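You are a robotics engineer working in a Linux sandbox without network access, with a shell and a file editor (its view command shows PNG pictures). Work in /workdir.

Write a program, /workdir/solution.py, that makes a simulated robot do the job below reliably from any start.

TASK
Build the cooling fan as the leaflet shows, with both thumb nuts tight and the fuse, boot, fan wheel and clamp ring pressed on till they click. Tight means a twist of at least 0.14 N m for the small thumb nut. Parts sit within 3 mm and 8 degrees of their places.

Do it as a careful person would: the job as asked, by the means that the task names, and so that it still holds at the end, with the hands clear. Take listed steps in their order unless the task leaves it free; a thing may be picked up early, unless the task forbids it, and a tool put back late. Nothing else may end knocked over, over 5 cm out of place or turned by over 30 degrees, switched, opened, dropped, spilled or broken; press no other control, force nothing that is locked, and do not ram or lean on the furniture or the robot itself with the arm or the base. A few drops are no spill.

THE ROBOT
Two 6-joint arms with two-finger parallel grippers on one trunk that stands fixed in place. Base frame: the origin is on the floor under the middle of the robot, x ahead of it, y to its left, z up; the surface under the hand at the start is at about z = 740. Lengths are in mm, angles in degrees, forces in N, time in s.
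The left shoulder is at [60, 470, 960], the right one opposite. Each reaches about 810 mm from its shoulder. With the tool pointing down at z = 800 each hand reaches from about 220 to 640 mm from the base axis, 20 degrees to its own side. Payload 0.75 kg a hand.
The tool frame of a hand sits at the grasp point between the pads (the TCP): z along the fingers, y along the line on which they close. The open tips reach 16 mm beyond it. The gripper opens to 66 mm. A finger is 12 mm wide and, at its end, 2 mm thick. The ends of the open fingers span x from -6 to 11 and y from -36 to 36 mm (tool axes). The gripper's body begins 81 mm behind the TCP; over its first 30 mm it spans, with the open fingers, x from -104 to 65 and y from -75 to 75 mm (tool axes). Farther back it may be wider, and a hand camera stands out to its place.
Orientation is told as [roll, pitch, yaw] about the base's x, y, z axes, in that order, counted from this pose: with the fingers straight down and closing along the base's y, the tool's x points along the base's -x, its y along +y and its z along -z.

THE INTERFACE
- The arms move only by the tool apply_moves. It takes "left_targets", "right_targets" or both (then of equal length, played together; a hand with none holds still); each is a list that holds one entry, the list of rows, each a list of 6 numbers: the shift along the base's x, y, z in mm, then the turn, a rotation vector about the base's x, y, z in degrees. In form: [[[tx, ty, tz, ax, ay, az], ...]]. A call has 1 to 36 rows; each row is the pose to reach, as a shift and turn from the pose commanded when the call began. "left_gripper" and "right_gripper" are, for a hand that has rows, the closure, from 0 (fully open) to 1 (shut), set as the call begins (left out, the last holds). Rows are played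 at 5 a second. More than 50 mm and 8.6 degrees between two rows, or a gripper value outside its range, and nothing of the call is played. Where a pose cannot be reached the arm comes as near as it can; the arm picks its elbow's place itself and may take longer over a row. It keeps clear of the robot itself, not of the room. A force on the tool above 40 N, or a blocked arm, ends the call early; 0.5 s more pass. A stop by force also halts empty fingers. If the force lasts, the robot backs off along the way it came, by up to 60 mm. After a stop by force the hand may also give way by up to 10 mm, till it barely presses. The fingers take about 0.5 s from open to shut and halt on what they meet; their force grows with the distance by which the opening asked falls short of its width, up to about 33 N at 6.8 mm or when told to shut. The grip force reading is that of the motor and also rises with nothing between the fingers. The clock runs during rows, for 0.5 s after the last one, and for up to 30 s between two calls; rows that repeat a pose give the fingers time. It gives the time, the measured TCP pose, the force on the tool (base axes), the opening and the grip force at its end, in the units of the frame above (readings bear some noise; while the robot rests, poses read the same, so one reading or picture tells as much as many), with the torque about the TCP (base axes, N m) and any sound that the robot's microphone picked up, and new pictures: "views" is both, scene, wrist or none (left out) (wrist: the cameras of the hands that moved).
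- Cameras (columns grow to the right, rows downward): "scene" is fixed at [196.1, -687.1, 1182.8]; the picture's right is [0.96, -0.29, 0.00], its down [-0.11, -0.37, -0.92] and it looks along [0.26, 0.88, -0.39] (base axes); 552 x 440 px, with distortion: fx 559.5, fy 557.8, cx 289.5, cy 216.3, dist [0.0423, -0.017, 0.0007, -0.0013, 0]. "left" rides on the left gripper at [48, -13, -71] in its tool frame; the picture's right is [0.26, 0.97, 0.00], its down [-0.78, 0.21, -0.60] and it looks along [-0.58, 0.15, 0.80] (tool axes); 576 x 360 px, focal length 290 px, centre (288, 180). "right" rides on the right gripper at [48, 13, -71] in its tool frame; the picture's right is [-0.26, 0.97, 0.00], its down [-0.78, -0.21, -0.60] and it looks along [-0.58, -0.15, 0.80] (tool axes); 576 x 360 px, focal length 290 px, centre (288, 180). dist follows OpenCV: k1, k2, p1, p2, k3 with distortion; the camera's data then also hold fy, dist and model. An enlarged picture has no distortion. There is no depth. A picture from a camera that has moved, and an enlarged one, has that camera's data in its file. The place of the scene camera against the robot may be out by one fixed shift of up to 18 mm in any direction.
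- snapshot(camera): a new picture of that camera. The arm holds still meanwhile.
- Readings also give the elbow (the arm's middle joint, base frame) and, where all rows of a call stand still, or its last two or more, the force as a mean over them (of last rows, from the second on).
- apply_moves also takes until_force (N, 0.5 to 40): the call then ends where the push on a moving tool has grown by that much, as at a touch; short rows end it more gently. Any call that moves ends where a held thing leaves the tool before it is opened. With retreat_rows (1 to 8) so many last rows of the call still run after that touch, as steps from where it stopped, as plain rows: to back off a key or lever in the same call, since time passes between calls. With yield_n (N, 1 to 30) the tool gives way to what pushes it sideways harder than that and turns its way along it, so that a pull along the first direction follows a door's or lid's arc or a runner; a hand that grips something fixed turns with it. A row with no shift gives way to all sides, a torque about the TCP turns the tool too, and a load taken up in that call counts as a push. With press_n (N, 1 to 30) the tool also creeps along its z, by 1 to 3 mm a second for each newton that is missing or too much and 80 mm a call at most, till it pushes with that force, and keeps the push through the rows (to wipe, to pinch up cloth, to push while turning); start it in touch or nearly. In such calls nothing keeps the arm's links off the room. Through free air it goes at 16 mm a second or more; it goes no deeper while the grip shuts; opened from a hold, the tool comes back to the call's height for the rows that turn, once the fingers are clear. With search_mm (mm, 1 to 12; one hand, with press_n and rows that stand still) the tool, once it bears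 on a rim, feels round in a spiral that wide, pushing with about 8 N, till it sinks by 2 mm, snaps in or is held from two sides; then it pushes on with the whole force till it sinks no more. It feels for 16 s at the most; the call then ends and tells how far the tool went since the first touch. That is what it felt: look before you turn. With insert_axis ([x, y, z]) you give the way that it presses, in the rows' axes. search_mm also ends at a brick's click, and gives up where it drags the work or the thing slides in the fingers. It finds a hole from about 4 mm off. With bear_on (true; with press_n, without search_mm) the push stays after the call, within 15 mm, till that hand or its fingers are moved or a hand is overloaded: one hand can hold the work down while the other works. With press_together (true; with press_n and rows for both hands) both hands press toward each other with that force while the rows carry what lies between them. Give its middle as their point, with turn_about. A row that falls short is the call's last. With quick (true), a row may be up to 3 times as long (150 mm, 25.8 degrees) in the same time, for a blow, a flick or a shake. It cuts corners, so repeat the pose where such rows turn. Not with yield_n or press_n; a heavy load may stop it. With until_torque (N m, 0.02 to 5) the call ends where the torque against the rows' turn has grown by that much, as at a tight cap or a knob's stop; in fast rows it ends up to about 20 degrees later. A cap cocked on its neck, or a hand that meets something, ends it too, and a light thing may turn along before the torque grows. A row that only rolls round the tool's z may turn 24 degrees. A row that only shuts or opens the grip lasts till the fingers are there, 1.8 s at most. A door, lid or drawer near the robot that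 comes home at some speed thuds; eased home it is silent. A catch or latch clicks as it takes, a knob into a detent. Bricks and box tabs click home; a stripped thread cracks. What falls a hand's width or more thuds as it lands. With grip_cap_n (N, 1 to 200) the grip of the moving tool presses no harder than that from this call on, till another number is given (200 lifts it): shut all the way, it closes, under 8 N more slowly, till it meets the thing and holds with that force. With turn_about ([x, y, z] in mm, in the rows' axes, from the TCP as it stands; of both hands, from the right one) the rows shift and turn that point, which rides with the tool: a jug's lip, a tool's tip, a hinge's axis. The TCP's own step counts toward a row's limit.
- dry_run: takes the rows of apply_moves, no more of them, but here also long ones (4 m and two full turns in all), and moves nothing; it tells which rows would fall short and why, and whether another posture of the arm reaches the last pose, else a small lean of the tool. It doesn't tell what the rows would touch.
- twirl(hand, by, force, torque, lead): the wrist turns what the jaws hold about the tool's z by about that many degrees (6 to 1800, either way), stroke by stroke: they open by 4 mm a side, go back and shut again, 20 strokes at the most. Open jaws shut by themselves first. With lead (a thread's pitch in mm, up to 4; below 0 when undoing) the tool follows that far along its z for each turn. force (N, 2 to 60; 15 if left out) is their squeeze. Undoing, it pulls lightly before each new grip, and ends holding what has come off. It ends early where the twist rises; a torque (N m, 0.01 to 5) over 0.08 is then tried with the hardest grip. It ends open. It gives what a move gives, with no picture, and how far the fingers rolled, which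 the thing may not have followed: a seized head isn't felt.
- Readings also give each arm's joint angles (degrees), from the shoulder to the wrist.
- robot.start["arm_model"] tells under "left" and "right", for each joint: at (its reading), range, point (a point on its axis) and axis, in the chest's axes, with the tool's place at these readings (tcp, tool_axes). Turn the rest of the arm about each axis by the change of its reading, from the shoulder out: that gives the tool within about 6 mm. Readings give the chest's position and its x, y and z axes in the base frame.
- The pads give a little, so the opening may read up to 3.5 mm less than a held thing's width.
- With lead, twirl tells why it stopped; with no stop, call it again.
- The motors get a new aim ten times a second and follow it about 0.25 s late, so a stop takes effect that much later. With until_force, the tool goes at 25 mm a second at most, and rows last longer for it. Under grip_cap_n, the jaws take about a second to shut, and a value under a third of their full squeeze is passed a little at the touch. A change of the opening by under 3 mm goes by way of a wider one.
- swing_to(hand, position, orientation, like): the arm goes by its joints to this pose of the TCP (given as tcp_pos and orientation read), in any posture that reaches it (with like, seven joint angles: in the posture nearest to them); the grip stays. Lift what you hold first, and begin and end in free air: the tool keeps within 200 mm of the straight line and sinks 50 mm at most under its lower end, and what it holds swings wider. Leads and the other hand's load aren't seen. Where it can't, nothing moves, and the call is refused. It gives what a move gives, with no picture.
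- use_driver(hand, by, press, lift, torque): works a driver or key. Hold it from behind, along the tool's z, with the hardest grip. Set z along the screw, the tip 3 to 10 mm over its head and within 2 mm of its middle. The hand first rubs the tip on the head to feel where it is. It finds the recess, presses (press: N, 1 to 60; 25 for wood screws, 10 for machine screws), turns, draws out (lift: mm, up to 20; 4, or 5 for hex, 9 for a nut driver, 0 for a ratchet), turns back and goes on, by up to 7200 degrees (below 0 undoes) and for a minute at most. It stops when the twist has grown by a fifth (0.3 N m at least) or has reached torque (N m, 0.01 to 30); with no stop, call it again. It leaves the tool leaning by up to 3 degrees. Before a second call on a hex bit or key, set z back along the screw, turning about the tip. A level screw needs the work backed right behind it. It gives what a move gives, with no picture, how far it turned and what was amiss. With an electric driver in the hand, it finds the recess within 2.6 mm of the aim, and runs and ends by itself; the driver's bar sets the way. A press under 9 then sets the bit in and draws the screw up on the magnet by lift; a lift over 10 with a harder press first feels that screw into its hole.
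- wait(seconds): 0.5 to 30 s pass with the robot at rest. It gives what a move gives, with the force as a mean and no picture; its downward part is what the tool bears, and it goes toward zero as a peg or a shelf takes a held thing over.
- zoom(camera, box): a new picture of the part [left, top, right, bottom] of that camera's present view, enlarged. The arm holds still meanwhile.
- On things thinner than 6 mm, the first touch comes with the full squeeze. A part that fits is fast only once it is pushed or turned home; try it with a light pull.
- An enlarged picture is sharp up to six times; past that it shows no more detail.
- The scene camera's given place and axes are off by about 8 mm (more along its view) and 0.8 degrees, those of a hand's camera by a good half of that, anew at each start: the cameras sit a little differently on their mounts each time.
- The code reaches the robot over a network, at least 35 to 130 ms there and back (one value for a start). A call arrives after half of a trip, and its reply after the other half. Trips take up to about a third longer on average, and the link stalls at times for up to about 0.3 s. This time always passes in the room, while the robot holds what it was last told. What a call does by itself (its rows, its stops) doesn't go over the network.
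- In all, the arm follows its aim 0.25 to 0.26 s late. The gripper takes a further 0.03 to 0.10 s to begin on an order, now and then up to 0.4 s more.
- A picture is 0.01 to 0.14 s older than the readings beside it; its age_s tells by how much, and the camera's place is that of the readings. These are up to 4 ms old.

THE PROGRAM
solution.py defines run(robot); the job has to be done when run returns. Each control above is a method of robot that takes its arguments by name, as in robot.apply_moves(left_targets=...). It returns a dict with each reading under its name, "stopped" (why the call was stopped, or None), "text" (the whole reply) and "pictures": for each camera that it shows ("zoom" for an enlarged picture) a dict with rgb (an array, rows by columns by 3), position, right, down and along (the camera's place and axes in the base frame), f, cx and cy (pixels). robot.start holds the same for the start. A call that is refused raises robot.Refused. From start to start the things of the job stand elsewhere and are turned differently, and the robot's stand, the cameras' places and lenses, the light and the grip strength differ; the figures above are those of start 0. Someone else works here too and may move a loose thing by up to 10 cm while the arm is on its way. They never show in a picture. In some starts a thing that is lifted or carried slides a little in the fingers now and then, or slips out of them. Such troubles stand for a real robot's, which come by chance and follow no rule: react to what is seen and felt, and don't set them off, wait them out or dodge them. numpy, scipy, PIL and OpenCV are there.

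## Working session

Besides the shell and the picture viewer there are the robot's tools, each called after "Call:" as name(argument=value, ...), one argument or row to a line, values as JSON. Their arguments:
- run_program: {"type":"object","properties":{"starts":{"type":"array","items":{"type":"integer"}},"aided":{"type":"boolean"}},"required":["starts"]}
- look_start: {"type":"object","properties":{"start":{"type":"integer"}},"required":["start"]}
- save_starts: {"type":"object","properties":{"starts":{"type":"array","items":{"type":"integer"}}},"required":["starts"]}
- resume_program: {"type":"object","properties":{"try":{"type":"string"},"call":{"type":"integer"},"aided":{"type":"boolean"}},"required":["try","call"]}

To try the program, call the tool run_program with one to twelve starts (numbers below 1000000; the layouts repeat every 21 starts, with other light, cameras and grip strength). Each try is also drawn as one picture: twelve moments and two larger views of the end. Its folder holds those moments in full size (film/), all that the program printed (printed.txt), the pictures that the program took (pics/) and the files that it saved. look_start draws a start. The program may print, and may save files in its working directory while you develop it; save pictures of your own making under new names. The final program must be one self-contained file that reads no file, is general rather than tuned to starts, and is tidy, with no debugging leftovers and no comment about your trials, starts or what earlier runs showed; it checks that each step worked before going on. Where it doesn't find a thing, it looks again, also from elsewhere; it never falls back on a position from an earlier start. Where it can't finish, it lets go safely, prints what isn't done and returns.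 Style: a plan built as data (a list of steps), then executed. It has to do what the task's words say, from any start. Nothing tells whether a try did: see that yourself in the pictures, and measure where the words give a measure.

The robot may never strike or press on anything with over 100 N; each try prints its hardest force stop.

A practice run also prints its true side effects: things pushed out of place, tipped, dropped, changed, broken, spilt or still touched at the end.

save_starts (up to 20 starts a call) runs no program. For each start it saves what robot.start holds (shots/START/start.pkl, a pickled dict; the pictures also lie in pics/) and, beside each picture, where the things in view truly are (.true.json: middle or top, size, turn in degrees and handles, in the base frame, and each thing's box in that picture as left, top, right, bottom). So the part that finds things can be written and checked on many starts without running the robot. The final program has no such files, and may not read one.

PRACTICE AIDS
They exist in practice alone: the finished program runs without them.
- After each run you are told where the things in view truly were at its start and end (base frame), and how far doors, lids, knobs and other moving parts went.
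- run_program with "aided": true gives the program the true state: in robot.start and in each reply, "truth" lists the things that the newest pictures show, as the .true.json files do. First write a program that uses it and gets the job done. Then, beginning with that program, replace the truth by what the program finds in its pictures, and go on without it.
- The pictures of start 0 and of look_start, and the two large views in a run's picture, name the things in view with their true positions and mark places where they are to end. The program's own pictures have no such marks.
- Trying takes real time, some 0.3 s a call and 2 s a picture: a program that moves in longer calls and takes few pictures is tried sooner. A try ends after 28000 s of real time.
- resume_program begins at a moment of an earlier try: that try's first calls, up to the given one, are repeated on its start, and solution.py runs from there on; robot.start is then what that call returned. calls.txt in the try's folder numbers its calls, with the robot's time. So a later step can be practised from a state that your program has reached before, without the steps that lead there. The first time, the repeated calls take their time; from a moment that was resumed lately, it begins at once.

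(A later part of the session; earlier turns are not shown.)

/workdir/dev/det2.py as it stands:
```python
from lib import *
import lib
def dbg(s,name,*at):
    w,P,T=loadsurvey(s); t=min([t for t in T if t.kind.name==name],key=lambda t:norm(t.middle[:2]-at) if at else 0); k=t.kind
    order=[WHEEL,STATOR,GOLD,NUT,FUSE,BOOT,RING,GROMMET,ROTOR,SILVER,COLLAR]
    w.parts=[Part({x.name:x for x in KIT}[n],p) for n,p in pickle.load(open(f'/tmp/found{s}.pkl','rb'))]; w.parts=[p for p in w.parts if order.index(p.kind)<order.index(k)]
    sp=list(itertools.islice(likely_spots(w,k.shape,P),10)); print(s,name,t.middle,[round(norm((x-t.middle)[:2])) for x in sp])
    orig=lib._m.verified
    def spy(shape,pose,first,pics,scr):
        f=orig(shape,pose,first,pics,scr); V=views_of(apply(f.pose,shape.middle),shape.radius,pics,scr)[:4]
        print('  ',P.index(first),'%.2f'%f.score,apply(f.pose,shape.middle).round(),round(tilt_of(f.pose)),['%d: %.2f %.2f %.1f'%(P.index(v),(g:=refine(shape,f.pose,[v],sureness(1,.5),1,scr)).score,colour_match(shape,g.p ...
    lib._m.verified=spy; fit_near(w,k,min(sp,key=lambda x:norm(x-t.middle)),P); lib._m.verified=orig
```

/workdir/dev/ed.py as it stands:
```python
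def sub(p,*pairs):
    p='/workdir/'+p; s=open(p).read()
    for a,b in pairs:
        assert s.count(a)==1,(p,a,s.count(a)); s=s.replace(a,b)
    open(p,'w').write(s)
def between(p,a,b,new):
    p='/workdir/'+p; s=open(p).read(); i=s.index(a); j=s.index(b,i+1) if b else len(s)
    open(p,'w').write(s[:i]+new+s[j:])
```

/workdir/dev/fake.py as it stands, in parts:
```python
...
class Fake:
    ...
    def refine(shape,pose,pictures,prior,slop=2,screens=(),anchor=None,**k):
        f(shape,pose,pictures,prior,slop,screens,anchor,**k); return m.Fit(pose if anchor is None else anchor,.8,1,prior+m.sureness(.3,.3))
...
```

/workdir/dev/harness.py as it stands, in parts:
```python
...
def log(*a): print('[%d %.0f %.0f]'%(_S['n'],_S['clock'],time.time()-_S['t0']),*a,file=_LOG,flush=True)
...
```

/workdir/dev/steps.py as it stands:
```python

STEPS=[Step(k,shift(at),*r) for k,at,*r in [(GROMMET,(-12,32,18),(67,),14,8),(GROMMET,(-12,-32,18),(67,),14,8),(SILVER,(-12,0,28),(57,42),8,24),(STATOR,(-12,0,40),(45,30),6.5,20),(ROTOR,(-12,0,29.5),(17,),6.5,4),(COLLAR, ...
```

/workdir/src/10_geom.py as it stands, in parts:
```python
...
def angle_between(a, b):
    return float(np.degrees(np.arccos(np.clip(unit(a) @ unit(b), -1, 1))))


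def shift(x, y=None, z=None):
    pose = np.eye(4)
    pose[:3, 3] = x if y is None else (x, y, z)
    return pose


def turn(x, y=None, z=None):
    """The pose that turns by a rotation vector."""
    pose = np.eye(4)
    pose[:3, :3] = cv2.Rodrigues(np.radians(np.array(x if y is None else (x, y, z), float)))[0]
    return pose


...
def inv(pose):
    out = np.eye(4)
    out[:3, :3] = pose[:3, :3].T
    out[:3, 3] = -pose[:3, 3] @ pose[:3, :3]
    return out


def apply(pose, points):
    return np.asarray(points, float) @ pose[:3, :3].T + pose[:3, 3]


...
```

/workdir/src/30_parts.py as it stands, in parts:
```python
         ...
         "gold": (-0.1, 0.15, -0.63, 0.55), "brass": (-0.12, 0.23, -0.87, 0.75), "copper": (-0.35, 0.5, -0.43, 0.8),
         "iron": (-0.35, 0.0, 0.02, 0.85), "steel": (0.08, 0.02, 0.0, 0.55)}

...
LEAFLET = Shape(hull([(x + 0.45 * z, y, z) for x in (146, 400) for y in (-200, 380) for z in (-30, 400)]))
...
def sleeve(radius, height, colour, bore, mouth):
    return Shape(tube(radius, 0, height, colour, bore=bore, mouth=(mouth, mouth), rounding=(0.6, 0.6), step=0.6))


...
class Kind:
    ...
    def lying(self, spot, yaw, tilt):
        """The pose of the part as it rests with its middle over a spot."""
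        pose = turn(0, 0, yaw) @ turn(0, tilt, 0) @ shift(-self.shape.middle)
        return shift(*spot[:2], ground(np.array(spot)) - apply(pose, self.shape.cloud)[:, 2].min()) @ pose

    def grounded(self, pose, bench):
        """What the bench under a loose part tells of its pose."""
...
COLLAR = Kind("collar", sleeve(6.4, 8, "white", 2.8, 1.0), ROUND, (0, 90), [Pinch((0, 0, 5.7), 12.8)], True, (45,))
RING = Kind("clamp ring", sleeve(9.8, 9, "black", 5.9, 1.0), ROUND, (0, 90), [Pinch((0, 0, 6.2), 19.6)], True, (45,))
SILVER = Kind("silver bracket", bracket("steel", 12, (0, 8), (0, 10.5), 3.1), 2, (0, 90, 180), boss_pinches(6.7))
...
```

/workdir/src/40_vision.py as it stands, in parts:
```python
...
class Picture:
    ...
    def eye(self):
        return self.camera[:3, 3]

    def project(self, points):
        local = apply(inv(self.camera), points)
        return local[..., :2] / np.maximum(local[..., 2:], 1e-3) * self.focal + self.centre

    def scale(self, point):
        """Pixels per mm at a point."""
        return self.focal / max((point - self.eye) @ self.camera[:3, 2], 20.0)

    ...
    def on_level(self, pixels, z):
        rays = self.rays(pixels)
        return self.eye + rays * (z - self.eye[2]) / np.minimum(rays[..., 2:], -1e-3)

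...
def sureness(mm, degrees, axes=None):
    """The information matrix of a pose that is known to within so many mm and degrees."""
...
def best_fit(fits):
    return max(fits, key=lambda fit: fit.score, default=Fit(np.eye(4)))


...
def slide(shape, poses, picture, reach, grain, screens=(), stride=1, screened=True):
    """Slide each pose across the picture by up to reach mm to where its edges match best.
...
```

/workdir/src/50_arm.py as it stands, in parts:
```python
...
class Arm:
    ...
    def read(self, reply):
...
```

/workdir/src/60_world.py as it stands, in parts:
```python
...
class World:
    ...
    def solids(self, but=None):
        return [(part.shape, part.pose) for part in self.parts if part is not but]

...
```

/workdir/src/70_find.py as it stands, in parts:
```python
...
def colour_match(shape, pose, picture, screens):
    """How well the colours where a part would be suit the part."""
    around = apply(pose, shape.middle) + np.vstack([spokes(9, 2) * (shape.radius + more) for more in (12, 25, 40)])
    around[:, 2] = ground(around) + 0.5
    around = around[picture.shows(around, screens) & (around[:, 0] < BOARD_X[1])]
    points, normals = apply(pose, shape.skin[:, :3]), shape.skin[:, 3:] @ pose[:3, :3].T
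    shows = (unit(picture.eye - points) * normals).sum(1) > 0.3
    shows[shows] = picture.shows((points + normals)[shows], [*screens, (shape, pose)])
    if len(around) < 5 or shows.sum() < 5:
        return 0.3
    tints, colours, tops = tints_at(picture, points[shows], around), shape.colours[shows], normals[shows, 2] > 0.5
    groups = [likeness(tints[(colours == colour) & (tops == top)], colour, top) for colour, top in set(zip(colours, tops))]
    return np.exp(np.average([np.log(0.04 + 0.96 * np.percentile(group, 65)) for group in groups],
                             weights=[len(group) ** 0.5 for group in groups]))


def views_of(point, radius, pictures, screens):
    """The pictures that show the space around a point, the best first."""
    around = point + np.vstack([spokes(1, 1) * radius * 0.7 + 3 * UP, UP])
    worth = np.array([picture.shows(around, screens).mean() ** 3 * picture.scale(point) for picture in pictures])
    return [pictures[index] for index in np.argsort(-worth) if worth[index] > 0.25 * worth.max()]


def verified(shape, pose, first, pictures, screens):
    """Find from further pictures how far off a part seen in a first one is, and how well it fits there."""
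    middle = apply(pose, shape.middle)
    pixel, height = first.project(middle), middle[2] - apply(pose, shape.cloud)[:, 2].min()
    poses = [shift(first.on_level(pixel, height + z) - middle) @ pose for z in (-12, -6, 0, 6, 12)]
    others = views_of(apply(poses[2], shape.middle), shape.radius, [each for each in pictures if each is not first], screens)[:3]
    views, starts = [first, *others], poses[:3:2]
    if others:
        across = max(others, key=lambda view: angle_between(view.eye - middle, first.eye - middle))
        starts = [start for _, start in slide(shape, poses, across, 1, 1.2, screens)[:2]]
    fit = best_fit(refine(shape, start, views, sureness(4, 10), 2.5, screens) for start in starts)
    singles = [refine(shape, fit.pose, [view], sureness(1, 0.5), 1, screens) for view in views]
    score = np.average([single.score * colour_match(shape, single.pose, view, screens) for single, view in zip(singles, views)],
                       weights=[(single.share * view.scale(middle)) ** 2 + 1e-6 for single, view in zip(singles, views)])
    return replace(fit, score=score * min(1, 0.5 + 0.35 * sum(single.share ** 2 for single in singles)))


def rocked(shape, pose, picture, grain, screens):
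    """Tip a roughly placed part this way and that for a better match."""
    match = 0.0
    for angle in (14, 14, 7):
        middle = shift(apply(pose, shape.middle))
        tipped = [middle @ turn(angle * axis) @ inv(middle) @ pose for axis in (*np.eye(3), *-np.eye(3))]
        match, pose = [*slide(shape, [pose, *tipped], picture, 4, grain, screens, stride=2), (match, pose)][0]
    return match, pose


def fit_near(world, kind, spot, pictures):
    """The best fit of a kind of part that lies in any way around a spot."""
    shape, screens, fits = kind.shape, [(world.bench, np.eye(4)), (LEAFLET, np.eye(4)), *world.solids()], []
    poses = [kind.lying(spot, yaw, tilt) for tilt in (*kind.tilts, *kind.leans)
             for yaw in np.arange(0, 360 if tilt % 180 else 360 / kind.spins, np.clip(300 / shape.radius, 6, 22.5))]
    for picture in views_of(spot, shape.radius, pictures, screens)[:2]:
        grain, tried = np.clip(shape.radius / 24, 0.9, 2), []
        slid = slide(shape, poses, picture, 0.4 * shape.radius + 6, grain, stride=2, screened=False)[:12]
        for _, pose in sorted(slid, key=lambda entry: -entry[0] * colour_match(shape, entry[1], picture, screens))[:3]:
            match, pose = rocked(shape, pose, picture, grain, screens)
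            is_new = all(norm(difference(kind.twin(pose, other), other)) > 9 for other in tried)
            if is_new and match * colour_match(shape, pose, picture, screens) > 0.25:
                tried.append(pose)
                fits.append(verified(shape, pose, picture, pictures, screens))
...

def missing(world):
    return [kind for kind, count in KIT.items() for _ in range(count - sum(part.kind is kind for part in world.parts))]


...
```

```bash
cd /workdir; python - <<'EOF'
exec(open('dev/ed.py').read())
sub('src/30_parts.py',('"steel": (0.08, 0.02, 0.0, 0.55)}','"steel": (0.08, 0.02, 0.0, 0.55), "gloss": (-0.8, 0.01, 0.03, 1.1)}'),('sleeve(9.8, 9, "black"','sleeve(9.8, 9, "gloss"'))
sub('src/70_find.py',('''    return np.exp(np.average([np.log(0.04 + 0.96 * np.percentile(group, 65)) for group in groups],
                             weights=[len(group) ** 0.5 for group in groups]))''','''    match = np.average([np.log(0.04 + np.percentile(group, 65)) for group in groups], weights=[len(group) ** 0.5 for group in groups])
    return min(1.0, 1.25 * np.exp(match))'''))
between('src/70_find.py','def verified','def missing','''def verified(shape, pose, first, pictures, screens):
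    """Find from further pictures how far off a part seen in a first one is, and how well it fits there."""
    middle = apply(pose, shape.middle)
    pixel, height = first.project(middle), middle[2] - apply(pose, shape.cloud)[:, 2].min()
    poses = [shift(first.on_level(pixel, height + z) - middle) @ pose for z in (-12, -6, 0, 6, 12)]
    others = views_of(apply(poses[2], shape.middle), shape.radius, [each for each in pictures if each is not first], screens)[:3]
    views, starts = [first, *others], poses[:3:2]
    if others:
        across = max(others, key=lambda view: angle_between(view.eye - middle, first.eye - middle))
        starts = [start for _, start in slide(shape, poses, across, 1, 1.2, screens)[:2]]
    fit = best_fit(refine(shape, start, views, sureness(4, 10), 2.5, screens) for start in starts)
    singles = [refine(shape, fit.pose, [view], sureness(1, 0.5), 1, screens) for view in views]
    scores = np.array([single.score * colour_match(shape, single.pose, view, screens) for single, view in zip(singles, views)])
    weights = np.array([(single.share * view.scale(middle)) ** 2 + 1e-6 for single, view in zip(singles, views)])
    weights[scores.argmin()] *= 0.3 if len(views) > 2 else 1
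    return replace(fit, score=np.average(scores, weights=weights) * min(1, 0.5 + 0.35 * sum(single.share ** 2 for single in singles)))


def rocked(shape, pose, picture, screens):
    """Fit a roughly placed part to one picture, tipping it this way and that while that helps."""
    prior = sureness((5, 5, 0.5), 12, picture.camera)
    fit = refine(shape, pose, [picture], prior, 3, screens, stride=2)
    while 0.3 < fit.score < 0.66:
        middle = shift(apply(fit.pose, shape.middle))
        tipped = best_fit(refine(shape, middle @ turn(x, y, 0) @ inv(middle) @ fit.pose, [picture], prior, 3, screens, stride=2)
                          for x, y in ((15, 0), (-15, 0), (0, 15), (0, -15)))
        if tipped.score < fit.score + 0.02:
            break
        fit = tipped
    return fit


def fit_near(world, kind, spot, pictures):
    """The best fit of a kind of part that lies in any way around a spot."""
    shape, screens, fits = kind.shape, [(world.bench, np.eye(4)), (LEAFLET, np.eye(4)), *world.solids()], []
    for picture in views_of(spot, shape.radius, pictures, screens)[:2]:
        rough = []
        for tilt in (*kind.tilts, *kind.leans):
            yaws = np.arange(0, 360 if tilt % 180 else 360 / kind.spins, np.clip(300 / shape.radius, 6, 22.5))
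            slid = slide(shape, [kind.lying(spot, yaw, tilt) for yaw in yaws], picture, 0.5 * shape.radius + 6,
                         np.clip(shape.radius / 24, 0.9, 2), stride=2, screened=False)
            rough += sorted(((match * colour_match(shape, pose, picture, screens), pose) for match, pose in slid[:4]),
                            key=lambda entry: -entry[0])[:1 + (shape.radius > 30)]
        for match, pose in rough:
            if match > max(0.25, 0.65 * max(entry[0] for entry in rough)):
                fit = rocked(shape, pose, picture, screens)
                if fit.score * colour_match(shape, fit.pose, picture, screens) > 0.35:
                    fits.append(verified(shape, fit.pose, picture, pictures, screens))
        if best_fit(fits).score > 0.62:
            break
    return best_fit(fit for fit in fits if abs(kind.grounded(fit.pose, world.bench).pose[2, 3] - fit.pose[2, 3]) < 8)


''')
EOF
cd dev; export OMP_NUM_THREADS=1 OPENBLAS_NUM_THREADS=1; (python det1.py 43 47 4 9 42 44 48 49 50 51 > /tmp/d1 2>&1 & python det1.py 56 59 52 53 54 55 57 58 61 62 > /tmp/d2 2>&1; wait) & sleep 5; cat /workdir/src/80_skills.py /workdir/src/85_nuts.py
```

```text
# ---------------------------------------------------------------------------
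# Taking a part
# ---------------------------------------------------------------------------

def refit(world, part, pictures, reach, prior):
    """Fit a part to pictures, starting from what is known of it; the first picture is searched that far."""
    screens = [(world.bench, np.eye(4)), *world.solids(part)]

    def fitted(pose, slop):
        return refine(part.shape, pose, pictures, prior.information, slop, screens, prior.pose, size_doubt=0.015)

    slid = slide(part.shape, [prior.pose], pictures[0], reach, 0.7, screens)
    return best_fit([fitted(prior.pose, 1.0), *[fitted(pose, slop) for _, pose in slid for slop in (1.0, 2.5)]])


def inspect(world, arm, part, reach):
    pictures = world.look((arm, part.cloud, reach))
    known = Fit(part.pose, information=loosened(part.information, 1.5, 2))
    fit = refit(world, part, pictures, reach, fused(known, part.kind.grounded(part.pose, world.bench)))
    if fit.score < 0.3:
        raise Trouble(f"the {part.kind.name} isn't where it was")
    part.pose, part.information = fit.pose, fit.information


def reach_down(arm, tool):
    """Bring the open fingers around a part, ending early where they touch the bench."""
    arm.glide(backed(tool, 3.5), 5)
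    free = arm.force[2]
    for _ in range(4):
        if arm.settle(tool @ PADS, PADS, 0.9, 1, np.array([1, 1, 0.8, 0.25, 0.25, 0.2])) < 0.9:
            break
        if arm.force[2] > min(free, 5) + 7:
            tool = shift(0, 0, (arm.pose @ PADS - tool @ PADS)[2, 3] + 0.5) @ tool
            arm.edge_toward(tool @ PADS, PADS, np.array([1, 1, 1, 0.25, 0.25, 0.2]))
            break


def pick(world, part, move):
    arm = move.arm

    def tool():
        return part.kind.twin(part.pose, move.start) @ move.hold.pose

    travel(world, arm, arm.joints_for(backed(tool(), HOVER)), FULL_WIDTH)
    inspect(world, arm, part, 14)
    arm.glide(backed(tool(), 18), width=move.opening)
    inspect(world, arm, part, 5)
    reach_down(arm, tool())
    arm.grip(0, grip_cap_n=6)
    arm.grip(0, grip_cap_n=200)
    if not -2.5 < arm.width - move.hold.pinch.width < 0.4:
        arm.grip(move.opening)
        arm.glide(backed(arm.pose, HOVER))
        raise Trouble(f"the fingers missed the {part.kind.name}")
    arm.part, arm.held = part, inv(arm.pose) @ part.kind.twin(part.pose, move.start)
    arm.held = shift(0, -apply(arm.held, move.hold.pinch.point)[1], 0) @ arm.held
    arm.glide(shift(0, 0, 32) @ arm.pose, 10)
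    pictures = world.look((arm, apply(arm.pose @ arm.held, part.shape.cloud), 6))
    fit = refit(world, part, pictures, 4, Fit(part.pose, information=sureness((1, 0.5, 0.8), (2, 5, 2), arm.pose)))
    arm.held = inv(arm.pose) @ fit.pose


# ---------------------------------------------------------------------------
# Setting a part on its seat, watched from the side by the other hand
# ---------------------------------------------------------------------------

def post_watcher(world, arm, tools, points):
    """Put the other hand where it sees some points from the side while this one works through the tool poses."""
    watcher, focus = arm.other, points.mean(0)
    busy = np.vstack([arm.balls(joints) for joints in arm.joints_for(tools)])
    screens = [(arm.shape(), tools[0]), (BASE, world.base), *[(part.shape, part.pose) for part in world.parts if part.fitted]]
    own_view = heading(focus - (tools[0] @ arm.mount)[:3, 3])

    def cost(tool):
        view, awkward = watcher.view_from(tool, FULL_WIDTH), posture_cost(watcher, tool)
        if np.isinf(awkward) or ball_gap(watcher.balls(watcher.joints_for(tool)), busy) < 45 or tool[2, 3] < 110:
            return np.inf
        in_line = np.cos(np.radians(heading(focus - view.eye) - own_view))
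        return awkward / 3 + 8 * in_line ** 2 + norm(focus - view.eye) / 60 + 8 * (1 - view.shows(points, screens).mean())

    posts = [facing(watcher, focus, swerve, slope, distance) for swerve in range(-75, 76, 15)
             for slope in (18, 28) for distance in (230, 280, 340, 400)]
    costs, present = [cost(post) for post in posts], cost(watcher.pose)
    for index in np.argsort(costs)[:4]:
        if costs[index] + 1.2 >= present or travel(world, watcher, watcher.joints_for(posts[index]), FULL_WIDTH, insist=False):
            break


def measure_load(world, arm):
    """See from both sides how the part sits in the hand."""
    cloud = apply(arm.pose @ arm.held, arm.part.shape.cloud)
    pictures = world.look(*[(viewer, np.vstack([cloud, cloud - 15 * UP]), 6) for viewer in (arm, arm.other)])
    fit = refit(world, arm.part, pictures, 3, Fit(arm.part.pose, information=sureness(1.2, (1, 3, 1), arm.pose)))
    arm.held = inv(arm.pose) @ fit.pose
    return fit


def wiggle(arm, push):
    """Shove the held part to and fro on its studs while bearing down on it."""
    forces = [(3 * x, 3 * y, -push) for x, y in ((1, 0), (-1, 0), (0, 1), (0, -1), (0, 0)) for _ in range(2)]
    arm.follow([arm.joints] * len(forces), touching=True, strain=np.array([arm.strain(arm.held, force) for force in forces]))


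def lower(arm, goal, stride, force, threaded=False, astray=np.inf):
    """Lower the held part to a pose, in steps that keep it in line. Gives how far above it the part was stopped."""
    push = 0.0
    while True:
        miss = (goal - arm.pose @ arm.held)[:3, 3]
        if -miss[2] < 0.5 or push > force or (push > 3 and norm(miss[:2]) > astray):
            return -miss[2]
        step = min(2.5 if push else stride, -miss[2])
        if threaded and push > 3:
            wiggle(arm, push)
        else:
            aim = shift(*np.clip(miss[:2], -0.7, 0.7) * (push > 3), -miss[2] - step) @ goal
            arm.edge_toward(aim, arm.held, np.array([1, 1, 0.6, 0.3, 0.3, 0.3]), True, max(push - 1, 0))
        sunk = (goal - arm.pose @ arm.held)[2, 3] - miss[2]
        push = 1.3 * push + 1.5 if sunk < 0.3 * step else max(0.6 * push - 1.5, 0)


class Seating:
    """A held part on its way down to its seat."""

    def __init__(self, world, arm, seat):
        self.world, self.arm, self.part, self.on_base = world, arm, arm.part, inv(world.base) @ seat

    def above(self, height):
        return shift(0, 0, height) @ self.part.kind.twin(self.world.base @ self.on_base, self.arm.pose @ self.arm.held)

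    @property
    def miss(self):
        return difference(self.arm.pose @ self.arm.held, self.above(0))

    def arrive(self, rise):
        world, arm = self.world, self.arm
        tools = [shift(0, 0, height) @ world.base @ self.on_base @ inv(arm.held) for height in (rise + 5, rise + 18, 0)]
        travel(world, arm, arm.joints_for(tools[1]))
        post_watcher(world, arm, tools, apply(tools[0] @ arm.held, self.part.shape.cloud[::8]))
        measure_load(world, arm)
        lower(arm, self.above(rise + 7), 5, 2)
        measure_load(world, arm)

    def line_up(self, gate, force, threaded):
        lower(self.arm, self.above(gate + 5), 9, force, threaded)
        lower(self.arm, self.above(gate + 2.5), 2.5, 2)
        for _ in range(4):
            if norm(self.miss[:2]) < 0.6 or self.miss[2] < gate - 1:
                break
            self.arm.edge_toward(self.above(self.miss[2] - 0.5), self.arm.held, SIDEWAYS, threaded)

    def pass_gate(self, gate, force, threaded):
        """Ease the part past a height at which it may catch."""
        for _ in range(6):
            self.line_up(gate, force, threaded)
            lower(self.arm, self.above(gate - 4), 2.5, force, threaded, np.inf if threaded else 1.2)
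            if self.miss[2] < gate - 2.5 and lower(self.arm, self.above(max(gate - 7, 0)), 2.5, force, True) < 2:
                return
            self.arm.glide(shift(0, 0, gate + 6 - self.miss[2]) @ self.arm.pose, 4)
            measure_load(self.world, self.arm)
        raise Trouble(f"the {self.part.kind.name} doesn't go on")


def seat_part(world, part, move, step):
    seating, gates, force = Seating(world, move.arm, move.end), step.gates, step.force
    seating.arrive(gates[0])
    for gate in gates:
        seating.pass_gate(gate, force, gate < gates[0])
    lower(move.arm, seating.above(move.let_go + 1), 9.0, force, True)
    release(world, move.arm)
    part.fitted = True


def put_down(world, part, move):
    arm = move.arm
    travel(world, arm, arm.joints_for(shift(0, 0, 25) @ move.end @ inv(arm.held)))
    arm.glide(shift(0, 0, 3) @ move.end @ inv(arm.held), 6)
    lower(arm, shift(0, 0, -3) @ move.end, 2, 2)
    release(world, arm)
    part.pose, part.information = placed(move.end, np.r_[part.pose[:2, 3], move.end[2, 3]]), sureness(2, 3)
    inspect(world, arm, part, 14)


def release(world, arm):
    arm.part.pose, arm.part = arm.pose @ arm.held, None
    opening = arm.width + 7
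    for _ in range(3):
        with contextlib.suppress(Stopped):
            arm.follow([arm.joints], touching=True)
            arm.grip(opening)
            break
    arm.glide(backed(arm.pose, HOVER), 12)


def check_seat(world, arm, part, seat):
    """See where a part has come to rest. Gives how far that is from its seat."""
    seat = part.kind.twin(seat, part.pose)
    cloud = np.vstack([part.cloud, apply(seat, part.shape.cloud)])
    starts = [shift(0, 0, z) @ seat for z in np.arange(0, max(part.pose[2, 3] - seat[2, 3], 0) + 5, 5)]
    part.pose = seat
    pictures = world.look((arm.other, cloud, 8), (arm, cloud, 8))
    part.pose = best_fit(refit(world, part, pictures, 3, Fit(start, information=sureness((0.7, 0.7, 4), 2))) for start in starts).pose
    return difference(part.pose, seat)

# ---------------------------------------------------------------------------
# Running a nut down: the hand swings about the stud, stroke by stroke
# ---------------------------------------------------------------------------

KNURL = NUT.pinches[0]
NUT_OPENING = KNURL.width + 7
STROKE_STEP = 7.5


def plan_strokes(world, part, seat):
    """The arm and the tool poses, in the seated nut's frame, of the best clockwise stroke."""
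    cloud, options = world.obstacles(part), []
    cloud = cloud[cloud[:, 2] > 40]
    for arm, lean in itertools.product(world.arms, range(0, 66, 5)):
        arc = np.array([shift(KNURL.point) @ leaning(azimuth, lean) @ inv(PADS) for azimuth in np.arange(360, 0, -STROKE_STEP)])
        joints = arm.joints_for(seat @ arc)
        free = (joint_margin(joints) > 6) & (abs(joints - np.roll(joints, 1, 0)).max(1) < 2 * STROKE_STEP)
        free[free] = [min(gap(arm.shape(NUT_OPENING), seat @ tool, cloud)) > 2 for tool in arc[free]]
        for usable, run in itertools.groupby(np.tile(np.arange(len(arc)), 2), free.__getitem__):
            run = list(run)
            spare = max(len(run) - 25, 0)
            run = run[spare // 2:len(run) - (spare + 1) // 2]
            if usable and len(run) > 3:
                options.append((len(run) * (1 - lean / 160), arm, arc[run]))
    if not options:
        raise Trouble("there is no room to turn the nut")
    return max(options, key=lambda option: option[0])[1:]
```

```bash
cd /workdir; cat dev/x1.py dev/x4.py dev/harness.py; cat /tmp/d1 /tmp/d2
```

```text
def run(robot):
    w,first,extra=dev_start(robot)
    try:
      for i in range(first,8):
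        st=STEPS[i]; k=st.kind; p=[p for p in w.parts if p.kind is k and not p.fitted][0]
        while True:
            m=plan_move(w,p,st); pick(w,p,m); logtruth(k)
            if m.is_last: break
            put_down(w,p,m); logtruth(k); checkpoint(w,i)
        if k is NUT:
            s=Seating(w,m.arm,m.end); s.arrive(11); s.line_up(11,4,False); lower(m.arm,s.above(0),2.5,6.5); measure_load(w,m.arm); logtruth(k); checkpoint(w,i); return
        seat_part(w,p,m,st)
        log('SEATED',check_seat(w,m.arm,p,w.base@st.seat)); logtruth(k)
        checkpoint(w,i+1)
    except Exception: log(traceback.format_exc()); print(traceback.format_exc()[-100:]); checkpoint(w,i)

def run(robot):
    w,first,extra=dev_start(robot); a=[a for a in w.arms if a.part][0]; p=a.part; seat=w.base@STEPS[first].seat
    try:
        release(w,a); p.fitted=True
        arm,arc=plan_strokes(w,p,seat); log(arm.name,len(arc),180-tilt_of(arc[0]),arm.joints_for(seat@arc[[0,-1]]))
        h=5
        travel(w,arm,arm.joints_for(backed(shift(0,0,h)@seat@arc[0],25)),NUT_OPENING); w.look((arm,p.cloud,15))
        arm.glide(shift(0,0,h)@seat@arc[0],8)
        def st(t): log(t,(arm.pose@PADS)[:3,3]-seat[:3,3]-(0,0,14.8),'F',arm.force,'T',arm.torque,'lag',arm.ordered-arm.joints,arm.width,arm.reply[arm.name+'_grasp_force'])
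        caps=[10,10,15,20,200,200]
        for k in range(36):
            J=arm.joints_for(shift(0,0,h)@seat@arc)
            arm.settle(shift(0,0,h)@seat@arc[0]@PADS,PADS,1.8,2,np.array([1,1,.7,.2,.2,.1])); st('at')
            arm.follow([arm.joints]*2+list(joint_path(J,70)),0,True,quick=True,grip_cap_n=caps[0]); st('turn')
            tight=arm.torque[2]>.17
            if tight:
                caps.pop(0); arm.grip(NUT_OPENING,grip_cap_n=200); st('open')
            else: h=max(h-.2,0)
            arm.follow([arm.joints]*1+list(joint_path(J[::-1],70)),NUT_OPENING,quick=True,grip_cap_n=200); st('back')
            if k%4==0 or tight:
                log('SEATED',check_seat(w,arm,p,seat)); logtruth(NUT)
            if not caps: break
    except Exception: log(traceback.format_exc()); print(traceback.format_exc()[-100:])

# ======== dev harness ========
import pickle,os,time,glob,traceback
np.set_printoptions(precision=2,suppress=True,linewidth=200)
_LOG=open('log.txt','w'); _S=dict(n=0,clock=0,img=0,t0=time.time(),world=None,truth=[])
def log(*a): print('[%d %.0f %.0f]'%(_S['n'],_S['clock'],time.time()-_S['t0']),*a,file=_LOG,flush=True)
class Proxy:
    def __init__(s,r): s._r=r; s.start=r.start; s.Refused=r.Refused
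    def __getattr__(s,k):
        f=getattr(s._r,k)
        def g(**kw):
            _S['n']+=1; r=f(**kw); _S['clock']=r.get('clock',_S['clock'])
            if r.get('truth'): _S['truth']=r['truth']
            if k not in('zoom','snapshot'):
                extra=[l for l in r['text'].split('\n') if not l.startswith(('clock','left_','right_','chest','left joints','right joints'))]
                if extra: log('   TEXT',k,extra)
            return r
        return g
def overlay(pic,items):
    im=(255*(pic.rgb/255.)**.7).astype(np.uint8)
    for sh,pose,col,scr in items:
        for p in trace(sh,pose,pic,scr).pixels: cv2.circle(im,(int(p[0]*16),int(p[1]*16)),12,col,-1,cv2.LINE_AA,4)
    return im
def keep(tag,ims):
    os.makedirs('o',exist_ok=True); _S['img']+=1
    cv2.imwrite('o/%03d_%s.jpg'%(_S['img'],tag.replace(' ','_')),np.hstack(ims)[...,::-1],[1,90]); return 'o%03d'%_S['img']
def wrapf(owner,name):
    def deco(w):
        f=owner[name] if isinstance(owner,dict) else getattr(owner,name)
        g=lambda *a,**k: w(f,*a,**k)
        owner.__setitem__(name,g) if isinstance(owner,dict) else setattr(owner,name,g)
    return deco
def ps(T): return '%s tilt %s yaw %.1f'%(T[:3,3],np.degrees(T[:2,2]).round(1),heading(T[:3,0]))
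def slim(p):
    q=copy.copy(p); q.smooth=None; q.fields={}; q.screens=[]; d=dict(q.__dict__); return d
G=globals()
@wrapf(G,'refit')
def _(f,world,part,pictures,reach,prior):
    b=part.pose; r=f(world,part,pictures,reach,prior); scr=[(world.bench,np.eye(4))]+world.solids(part)
    o=keep(part.kind.name,[overlay(p,[(part.shape,r.pose,(255,0,255),scr),(BASE,world.base,(0,255,255),world.solids())]) for p in pictures])
    pickle.dump(dict(pics=[slim(p) for p in pictures],before=b,after=r.pose,state=state_of(world),part=world.parts.index(part)),open('o/%s.pkl'%o[1:],'wb'))
    log(' refit',o,part.kind.name,'sc %.2f sh %.2f gr %.1f'%(r.score,r.share,100*r.grown),ps(r.pose),'moved',difference(r.pose,b)); return r
@wrapf(World,'take_bearings')
def _(f,world,arm,pictures):
    b=arm.pose; r=f(world,arm,pictures); log('  bearings',arm.name,r and '%.2f'%r.score,difference(arm.pose,b)); return r
@wrapf(World,'track_base')
def _(f,world,pic):
    r=f(world,pic)
    if r: log('  BASE MOVED',ps(world.base))
    return r
@wrapf(Arm,'edge_toward')
def _(f,arm,goal,point,weights,touching=False,push=0):
    b=difference(arm.pose@point,goal); f(arm,goal,point,weights,touching,push); P=arm.pose@point; log('    edge',P[:3,3].round(1),difference(P,goal)[3:].round(1),'p%.0f F'%push,arm.force.round().astype(int),arm.width)
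_REC=open('rec.pkl','wb')
@wrapf(Arm,'follow')
def _(f,arm,path,width=None,touching=False,strain=0.0,**k):
    b=dict(n=_S['n'],arm=arm.name,q0=arm.joints,o0=arm.ordered,s0=arm.slack,fr=arm.friction,path=np.array(path),touching=touching,strain=strain,part=arm.part and arm.part.kind.name)
    f(arm,path,width,touching,strain,**k); pickle.dump(dict(b,q1=arm.joints,o1=arm.ordered,F=arm.force,T=arm.torque),_REC); _REC.flush()
@wrapf(G,'wiggle')
def _(f,arm,push):
    f(arm,push); log('    wiggle',(arm.pose@arm.held)[:3,3].round(1),'p%.0f F'%push,arm.force.round().astype(int),arm.width)
@wrapf(Arm,'glide')
def _(f,arm,goal,*a,**k):
    f(arm,goal,*a,**k); log('    glide',goal[:3,3],'miss',difference(arm.pose,goal),'F',arm.force)
@wrapf(Arm,'grip')
def _(f,arm,width,*a,**k):
    b=arm.pose; f(arm,width,*a,**k); log('  grip %.1f ->'%width,arm.width,arm.reply[arm.name+'_grasp_force'],'moved',difference(arm.pose,b))
@wrapf(G,'travel')
def _(f,world,arm,goal,*a,**k):
    r=f(world,arm,goal,*a,**k); log('  travel',arm.name,goal.round(),r); return r
@wrapf(G,'plan_move')
def _(f,world,part,*a,**k):
    m=f(world,part,*a,**k); p,q=m.start@m.hold.pose,m.end@m.hold.pose
    log('PLAN',part.kind.name,part.middle.round(),m.arm.name,m.hold.pinch.point,'az %d lean %d'%(heading(p[:3,2]),180-tilt_of(p)),'->',m.end[:3,3].round(),'az %d lean %d'%(heading(q[:3,2]),180-tilt_of(q)),m.arm.joints_for(q).round(),m.let_go); return m
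def state_of(w):
    return dict(base=w.robot_base,fan=w.base,parts=[(p.kind.name,{k:v for k,v in p.__dict__.items() if k!='kind'}) for p in w.parts],
      arms=[({k:v for k,v in a.__dict__.items() if k not in('robot','other','part','lens','reply')},w.parts.index(a.part) if a.part else None) for a in w.arms])
def ckey(r): return '/workdir/ckpt/%s_%s_%s.pkl'%(r['clock'],'_'.join(map(str,r['left_tcp_pos'])),'_'.join(map(str,r['right_tcp_pos'])))
def checkpoint(w,tag,extra=None):
    w.pause(); os.makedirs('/workdir/ckpt',exist_ok=True); pickle.dump((state_of(w),tag,extra),open(ckey(w.arms[0].reply),'wb')); log('CHECKPOINT',tag,'call',_S['n']+_S.get('n0',0))
    pickle.dump(_S['n']+_S.get('n0',0),open(ckey(w.arms[0].reply)+'.n','wb'))
def restore(w):
    v=lambda f:np.array(os.path.basename(f)[:-4].split('_'),float)
    f=min(glob.glob('/workdir/ckpt/*.pkl'),key=lambda f:(max(norm(v(f)-v(ckey(w.robot.start))),.6),-os.path.getmtime(f)))
    st,tag,extra=pickle.load(open(f,'rb')); K={k.name:k for k in KIT}; _S['n0']=pickle.load(open(f+'.n','rb'))
    w.place_base(st.get('fan',np.eye(4))); w.robot_base=st['base']; w.parts=[Part(K[n],**d) for n,d in st['parts']]
    for a,(d,i) in zip(w.arms,st['arms']): a.__dict__.update(d); a.part=None if i is None else w.parts[i]
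    return tag,extra
def logtruth(kind):
    for t in _S['truth']:
        if NAMES.get(t['name']) is kind: log('  TRUTH',t['name'],np.array(t['centre'])+_S['world'].robot_base[:3,3],t['yaw'],t['tilt'],np.array(t['foot_top_z'])-752)
def dev_start(robot):
    robot=Proxy(robot)
    if robot.start['clock']>0: robot.start['pictures']=pickle.load(open('/workdir/shots/0/start.pkl','rb'))['pictures']
    w=_S['world']=World(robot)
    if robot.start['clock']>0: return (w,*restore(w))
    T=robot.start['truth']; w.place_kit(true_kit(T)); w.parts=true_parts(T)
    for a in w.arms: a.swing_to(home(a))
    for a in w.arms:
        raws=[robot.start['pictures'][a.name]]; views=[]
        for az,sl,d in ((-15,36,370),(20,30,320),(0,22,260)):
            travel(w,a,a.joints_for(aimed(a,np.array([0,0,60.]),heading(-a.shoulder[:3,3])+az*a.side,sl,d))); w.pause()
            raws.append(robot.snapshot(camera=a.name)['pictures'][a.name]); views.append(a.joints)
        a.find_mount(raws); now=a.joints
        for raw,a.joints in zip(raws[1:],views): a.forget(150); w.take_bearings(a,[a.picture(raw)])
        a.joints=now; a.feel_friction(); log('friction',a.friction)
    checkpoint(w,0); return w,0,None
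```

```bash
cd /workdir; cat dev/at597.py dev/plans.py; sleep 150; cat /tmp/d1 /tmp/d2
```

```text
def at597(robot):
    robot=Proxy(robot); robot.start['pictures']=pickle.load(open('/workdir/shots/0/start.pkl','rb'))['pictures']
    w=_S['world']=World(robot)
    st=pickle.load(open(sorted(glob.glob('/workdir/runs/025_start7/o/*.pkl'))[-8],'rb'))['state']; K={k.name:k for k in KIT}; _S['n0']=597
    w.place_base(st['fan']); w.robot_base=st['base']; w.parts=[Part(K[n],**d) for n,d in st['parts']]
    for a,(d,i) in zip(w.arms,st['arms']): a.__dict__.update(d); a.read(robot.start)
    f=open('/workdir/runs/025_start7/rec.pkl','rb')
    while True:
        r=pickle.load(f)
        if r['n']==85: w.arms[0].ordered=r['o1']; log(r['q1'],w.arms[0].joints); return w
def show(w,arm):
    o=arm.other; f=np.array([-130,0,230.]); best=[]
    for az in range(-180,180,15):
      for spin in range(0,360,30):
        for tl in (60,75,90):
          P=shift(f)@turn(0,0,az)@turn(0,tl,0)@turn(0,0,spin); T=P@inv(arm.held); V=aimed(o,f,az,0,200)
          best.append((min(joint_margin(arm.joints_for(T)),joint_margin(o.joints_for(V)),15)+tl/10,len(best),T,V))
    _,_,T,V=max(best); travel(w,arm,arm.joints_for(T)); travel(w,o,o.joints_for(V),66); w.pause()
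    keep('under',[o.zoom(arm.part.cloud,8).rgb]); travel(w,o,home(o))
import sys,time
from lib import *
exec(open('/workdir/dev/steps.py').read())
for L in map(int,sys.argv[1:]):
    w=fakeworld(L); out=[]
    for st in STEPS:
        p=[p for p in w.parts if p.kind is st.kind and not p.fitted][0]; t=time.time(); s=st.kind.name[:4]+':'
        try:
            for _ in range(4):
                m=plan_move(w,p,st); p.pose=m.end; s+='%s%d>%d'%(m.arm.name[0].upper(),180.5-tilt_of(m.start@m.hold.pose),180.5-tilt_of(m.end@m.hold.pose))
                if m.is_last: s+='v%d'%m.let_go if m.let_go else ''; break
        except Trouble: s+='NOWAY'
        p.pose=st.seat; p.fitted=True; out.append(s+('(%ds)'%(time.time()-t) if time.time()-t>4 else ''))
    print(L,*out,flush=True)
43 46s lo 0 clamp ring hi 0.55 clamp ring['grommet'] | MISS clamp ring [  -1. -136.    4.] 0.00
47 50s lo 0 clamp ring hi 0.43 clamp ring['grommet'] | MISS clamp ring [  13. -290.   -8.] 0.00
4 42s lo 0.57 thumb nut hi 0.54 grommet['clamp ring'] | tilt collar 23/0
9 57s lo 0 clamp ring hi 0.54 collar[143. 269.  -0.] | MISS clamp ring [-113.  130.    4.] 0.00
42 41s lo 0.54 stator hi 0.66 collar['fan wheel'] | 
56 31s lo 0.6 boot hi 0.32 clamp ring['grommet'] | 
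59 51s lo 0.59 stator hi 0.5 grommet['clamp ring'] | tilt clamp ring 38/0
52 90s lo 0 clamp ring hi 0.38 collar['fan wheel'] | MISS clamp ring [-107.  105.    4.] 0.00
53 53s lo 0.6 silver bracket hi 0.41 clamp ring['grommet'] | 
```

```bash
cd /workdir; tail -n +6 /tmp/d1; tail -n +5 /tmp/d2
grep -E "refit|SEATED" runs/023_start7/log.txt | awk '{ $1="";$2="";$3=""; print }' | cut -c1-70 | head -60
```

```text
44 29s lo 0.63 gold bracket hi 0.56 grommet['clamp ring'] | 
48 33s lo 0 clamp ring hi 0.38 clamp ring['grommet'] | MISS clamp ring [  68. -122.    4.] 0.00
54 51s lo 0.41 clamp ring hi 0.47 clamp ring['grommet'] | MISS clamp ring [  66. -131.    4.] 0.41
55 37s lo 0.6 rotor hi 0.46 clamp ring['grommet'] | 
   refit o001 grommet sc 0.81 sh 1.00 gr -0.1 [-119.97 182.49 0.06] ti
   refit o002 grommet sc 0.83 sh 1.00 gr 0.3 [-119.76 182.64 0.29] til
   refit o003 grommet sc 0.84 sh 0.92 gr -0.3 [-118.42 182.1 35.45] ti
   refit o004 grommet sc 0.76 sh 0.91 gr 0.6 [-10.63 32.94 99.74] tilt
   refit o005 grommet sc 0.76 sh 0.91 gr 1.9 [-11.57 33.68 91.92] tilt
   refit o006 grommet sc 0.79 sh 0.92 gr -0.8 [-12.25 32.17 18.17] til
   refit o007 grommet sc 0.79 sh 0.92 gr -1.1 [-12.46 32.38 18.16] til
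   SEATED [-0.46 0.38 0.16 1.02 0.65 -4.28]
   refit o008 grommet sc 0.81 sh 1.00 gr 0.0 [-77.36 132. 0.02] tilt [
   refit o009 grommet sc 0.86 sh 1.00 gr 0.8 [-77.43 132.51 0.3 ] tilt
   refit o010 grommet sc 0.86 sh 0.92 gr 0.1 [-80.3 133.68 29.64] tilt
   refit o011 grommet sc 0.72 sh 0.90 gr -4.4 [-12.71 -33.15 102.31] t
   refit o012 grommet sc 0.76 sh 0.91 gr 0.5 [-14. -31.51 87.33] tilt 
   refit o013 grommet sc 0.81 sh 0.92 gr -0.6 [-12.32 -32.45 18.38] ti
   refit o014 grommet sc 0.81 sh 0.92 gr -0.6 [-12.32 -32.44 18.38] ti
   SEATED [ 0.03 -0.03 0.38 -1.22 -1.83 -1. ]
   refit o015 silver bracket sc 0.83 sh 1.00 gr -2.7 [ 38.55 301.39 -2
   refit o016 silver bracket sc 0.82 sh 1.00 gr -1.1 [ 38.49 301.01 -3
   refit o017 silver bracket sc 0.75 sh 0.96 gr -1.1 [ 37.84 301.42 25
   refit o018 silver bracket sc 0.71 sh 0.97 gr -1.5 [-11.02 -1.83 104
   refit o019 silver bracket sc 0.75 sh 0.96 gr -1.6 [-11.69 -0.15 89.
   refit o020 silver bracket sc 0.73 sh 0.93 gr -0.2 [-11.51 -0.38 27.
   refit o021 silver bracket sc 0.73 sh 0.93 gr -0.2 [-11.51 -0.38 27.
   SEATED [ 0.02 0.05 -0.67 -0.07 0.54 0.89]
   refit o022 stator sc 0.71 sh 0.98 gr -0.3 [-146.55 62.78 1.29] tilt
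   refit o023 stator sc 0.71 sh 0.94 gr -0.8 [-146.89 62.91 1.71] tilt
   refit o024 stator sc 0.73 sh 0.83 gr -1.0 [-149.69 63.2 26.93] tilt
   refit o025 stator sc 0.68 sh 0.96 gr 0.0 [-218.76 165.18 -7.51] til
   refit o026 stator sc 0.70 sh 1.00 gr 0.6 [-219.06 165.48 -7.82] til
   refit o027 stator sc 0.69 sh 0.92 gr 0.7 [-219.25 165.42 -7.53] til
   refit o028 stator sc 0.67 sh 0.79 gr 0.3 [-222.22 166.06 16.57] til
   refit o029 stator sc 0.60 sh 0.79 gr 0.4 [-14.16 -1.77 97.86] tilt 
   refit o030 stator sc 0.50 sh 0.79 gr 3.8 [-10.32 -0.23 89.84] tilt 
   refit o031 stator sc 0.62 sh 0.78 gr -0.8 [-9.91 -2.37 79.68] tilt 
   refit o032 stator sc 0.67 sh 0.96 gr -0.1 [-10.06 -1.66 40.28] tilt
   refit o033 stator sc 0.67 sh 0.95 gr 0.1 [-10.12 -1.64 40.31] tilt 
   refit o034 stator sc 0.34 sh 0.98 gr -1.7 [-10.77 -1.56 55.53] tilt
   refit o035 stator sc 0.34 sh 0.97 gr -0.3 [-10.07 -1.06 54.92] tilt
   refit o036 stator sc 0.34 sh 0.98 gr -1.7 [-10.82 -2.85 55.77] tilt
   refit o037 stator sc 0.27 sh 0.99 gr -7.3 [-12.99 -1.83 62. ] tilt 
   SEATED [-0.49 0.4 0.28 0.25 -0.31 0.04]
   refit o038 rotor sc 0.78 sh 0.59 gr -1.5 [ 43.99 210.99 -0.21] tilt
   refit o039 rotor sc 0.77 sh 0.73 gr -0.3 [ 43.99 210.94 -0.42] tilt
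   refit o040 rotor sc 0.69 sh 0.89 gr -4.2 [ 44.03 209.68 27.39] tilt
   refit o041 rotor sc 0.69 sh 0.88 gr -3.8 [-8.49 -2.89 63.7 ] tilt [
   refit o042 rotor sc 0.69 sh 0.89 gr -4.2 [-10.03 -1.6 50.84] tilt [
   refit o043 rotor sc 0.70 sh 0.89 gr -4.0 [-8.8 -4.26 53.22] tilt [0
   refit o044 rotor sc 0.71 sh 0.89 gr -3.7 [-9.31 -2.44 52.32] tilt [
   refit o045 rotor sc 0.77 sh 0.73 gr -1.5 [-10.03 -1.99 30.09] tilt 
   refit o046 rotor sc 0.77 sh 0.73 gr -1.2 [-9.97 -2.07 30.1 ] tilt [
   SEATED [-0.46 0.06 0.59 -0.05 0.27 4.1 ]
   refit o047 collar sc 0.82 sh 1.00 gr 2.8 [-229.23 -65.34 -11.18] ti
   refit o048 collar sc 0.88 sh 1.00 gr 2.4 [-228.79 -65.31 -11.04] ti
   refit o049 collar sc 0.62 sh 0.92 gr 0.3 [-232.51 -62.47 16.94] til
   refit o050 collar sc 0.75 sh 0.88 gr 4.0 [ -4.46 -3.1 132.81] tilt 
   refit o051 collar sc 0.73 sh 0.93 gr 2.7 [ -9.47 -2.85 117.64] tilt
   refit o052 collar sc 0.78 sh 0.91 gr 3.5 [-10.64 -0.8 56.79] tilt [
   refit o053 collar sc 0.79 sh 0.90 gr 3.3 [-10.62 -0.81 56.81] tilt 
   refit o054 collar sc 0.24 sh 0.84 gr -9.4 [-5.62 -3.83 68.86] tilt 
   SEATED [-1.05 1.25 0.41 -2.55 -3.65 0.64]
```

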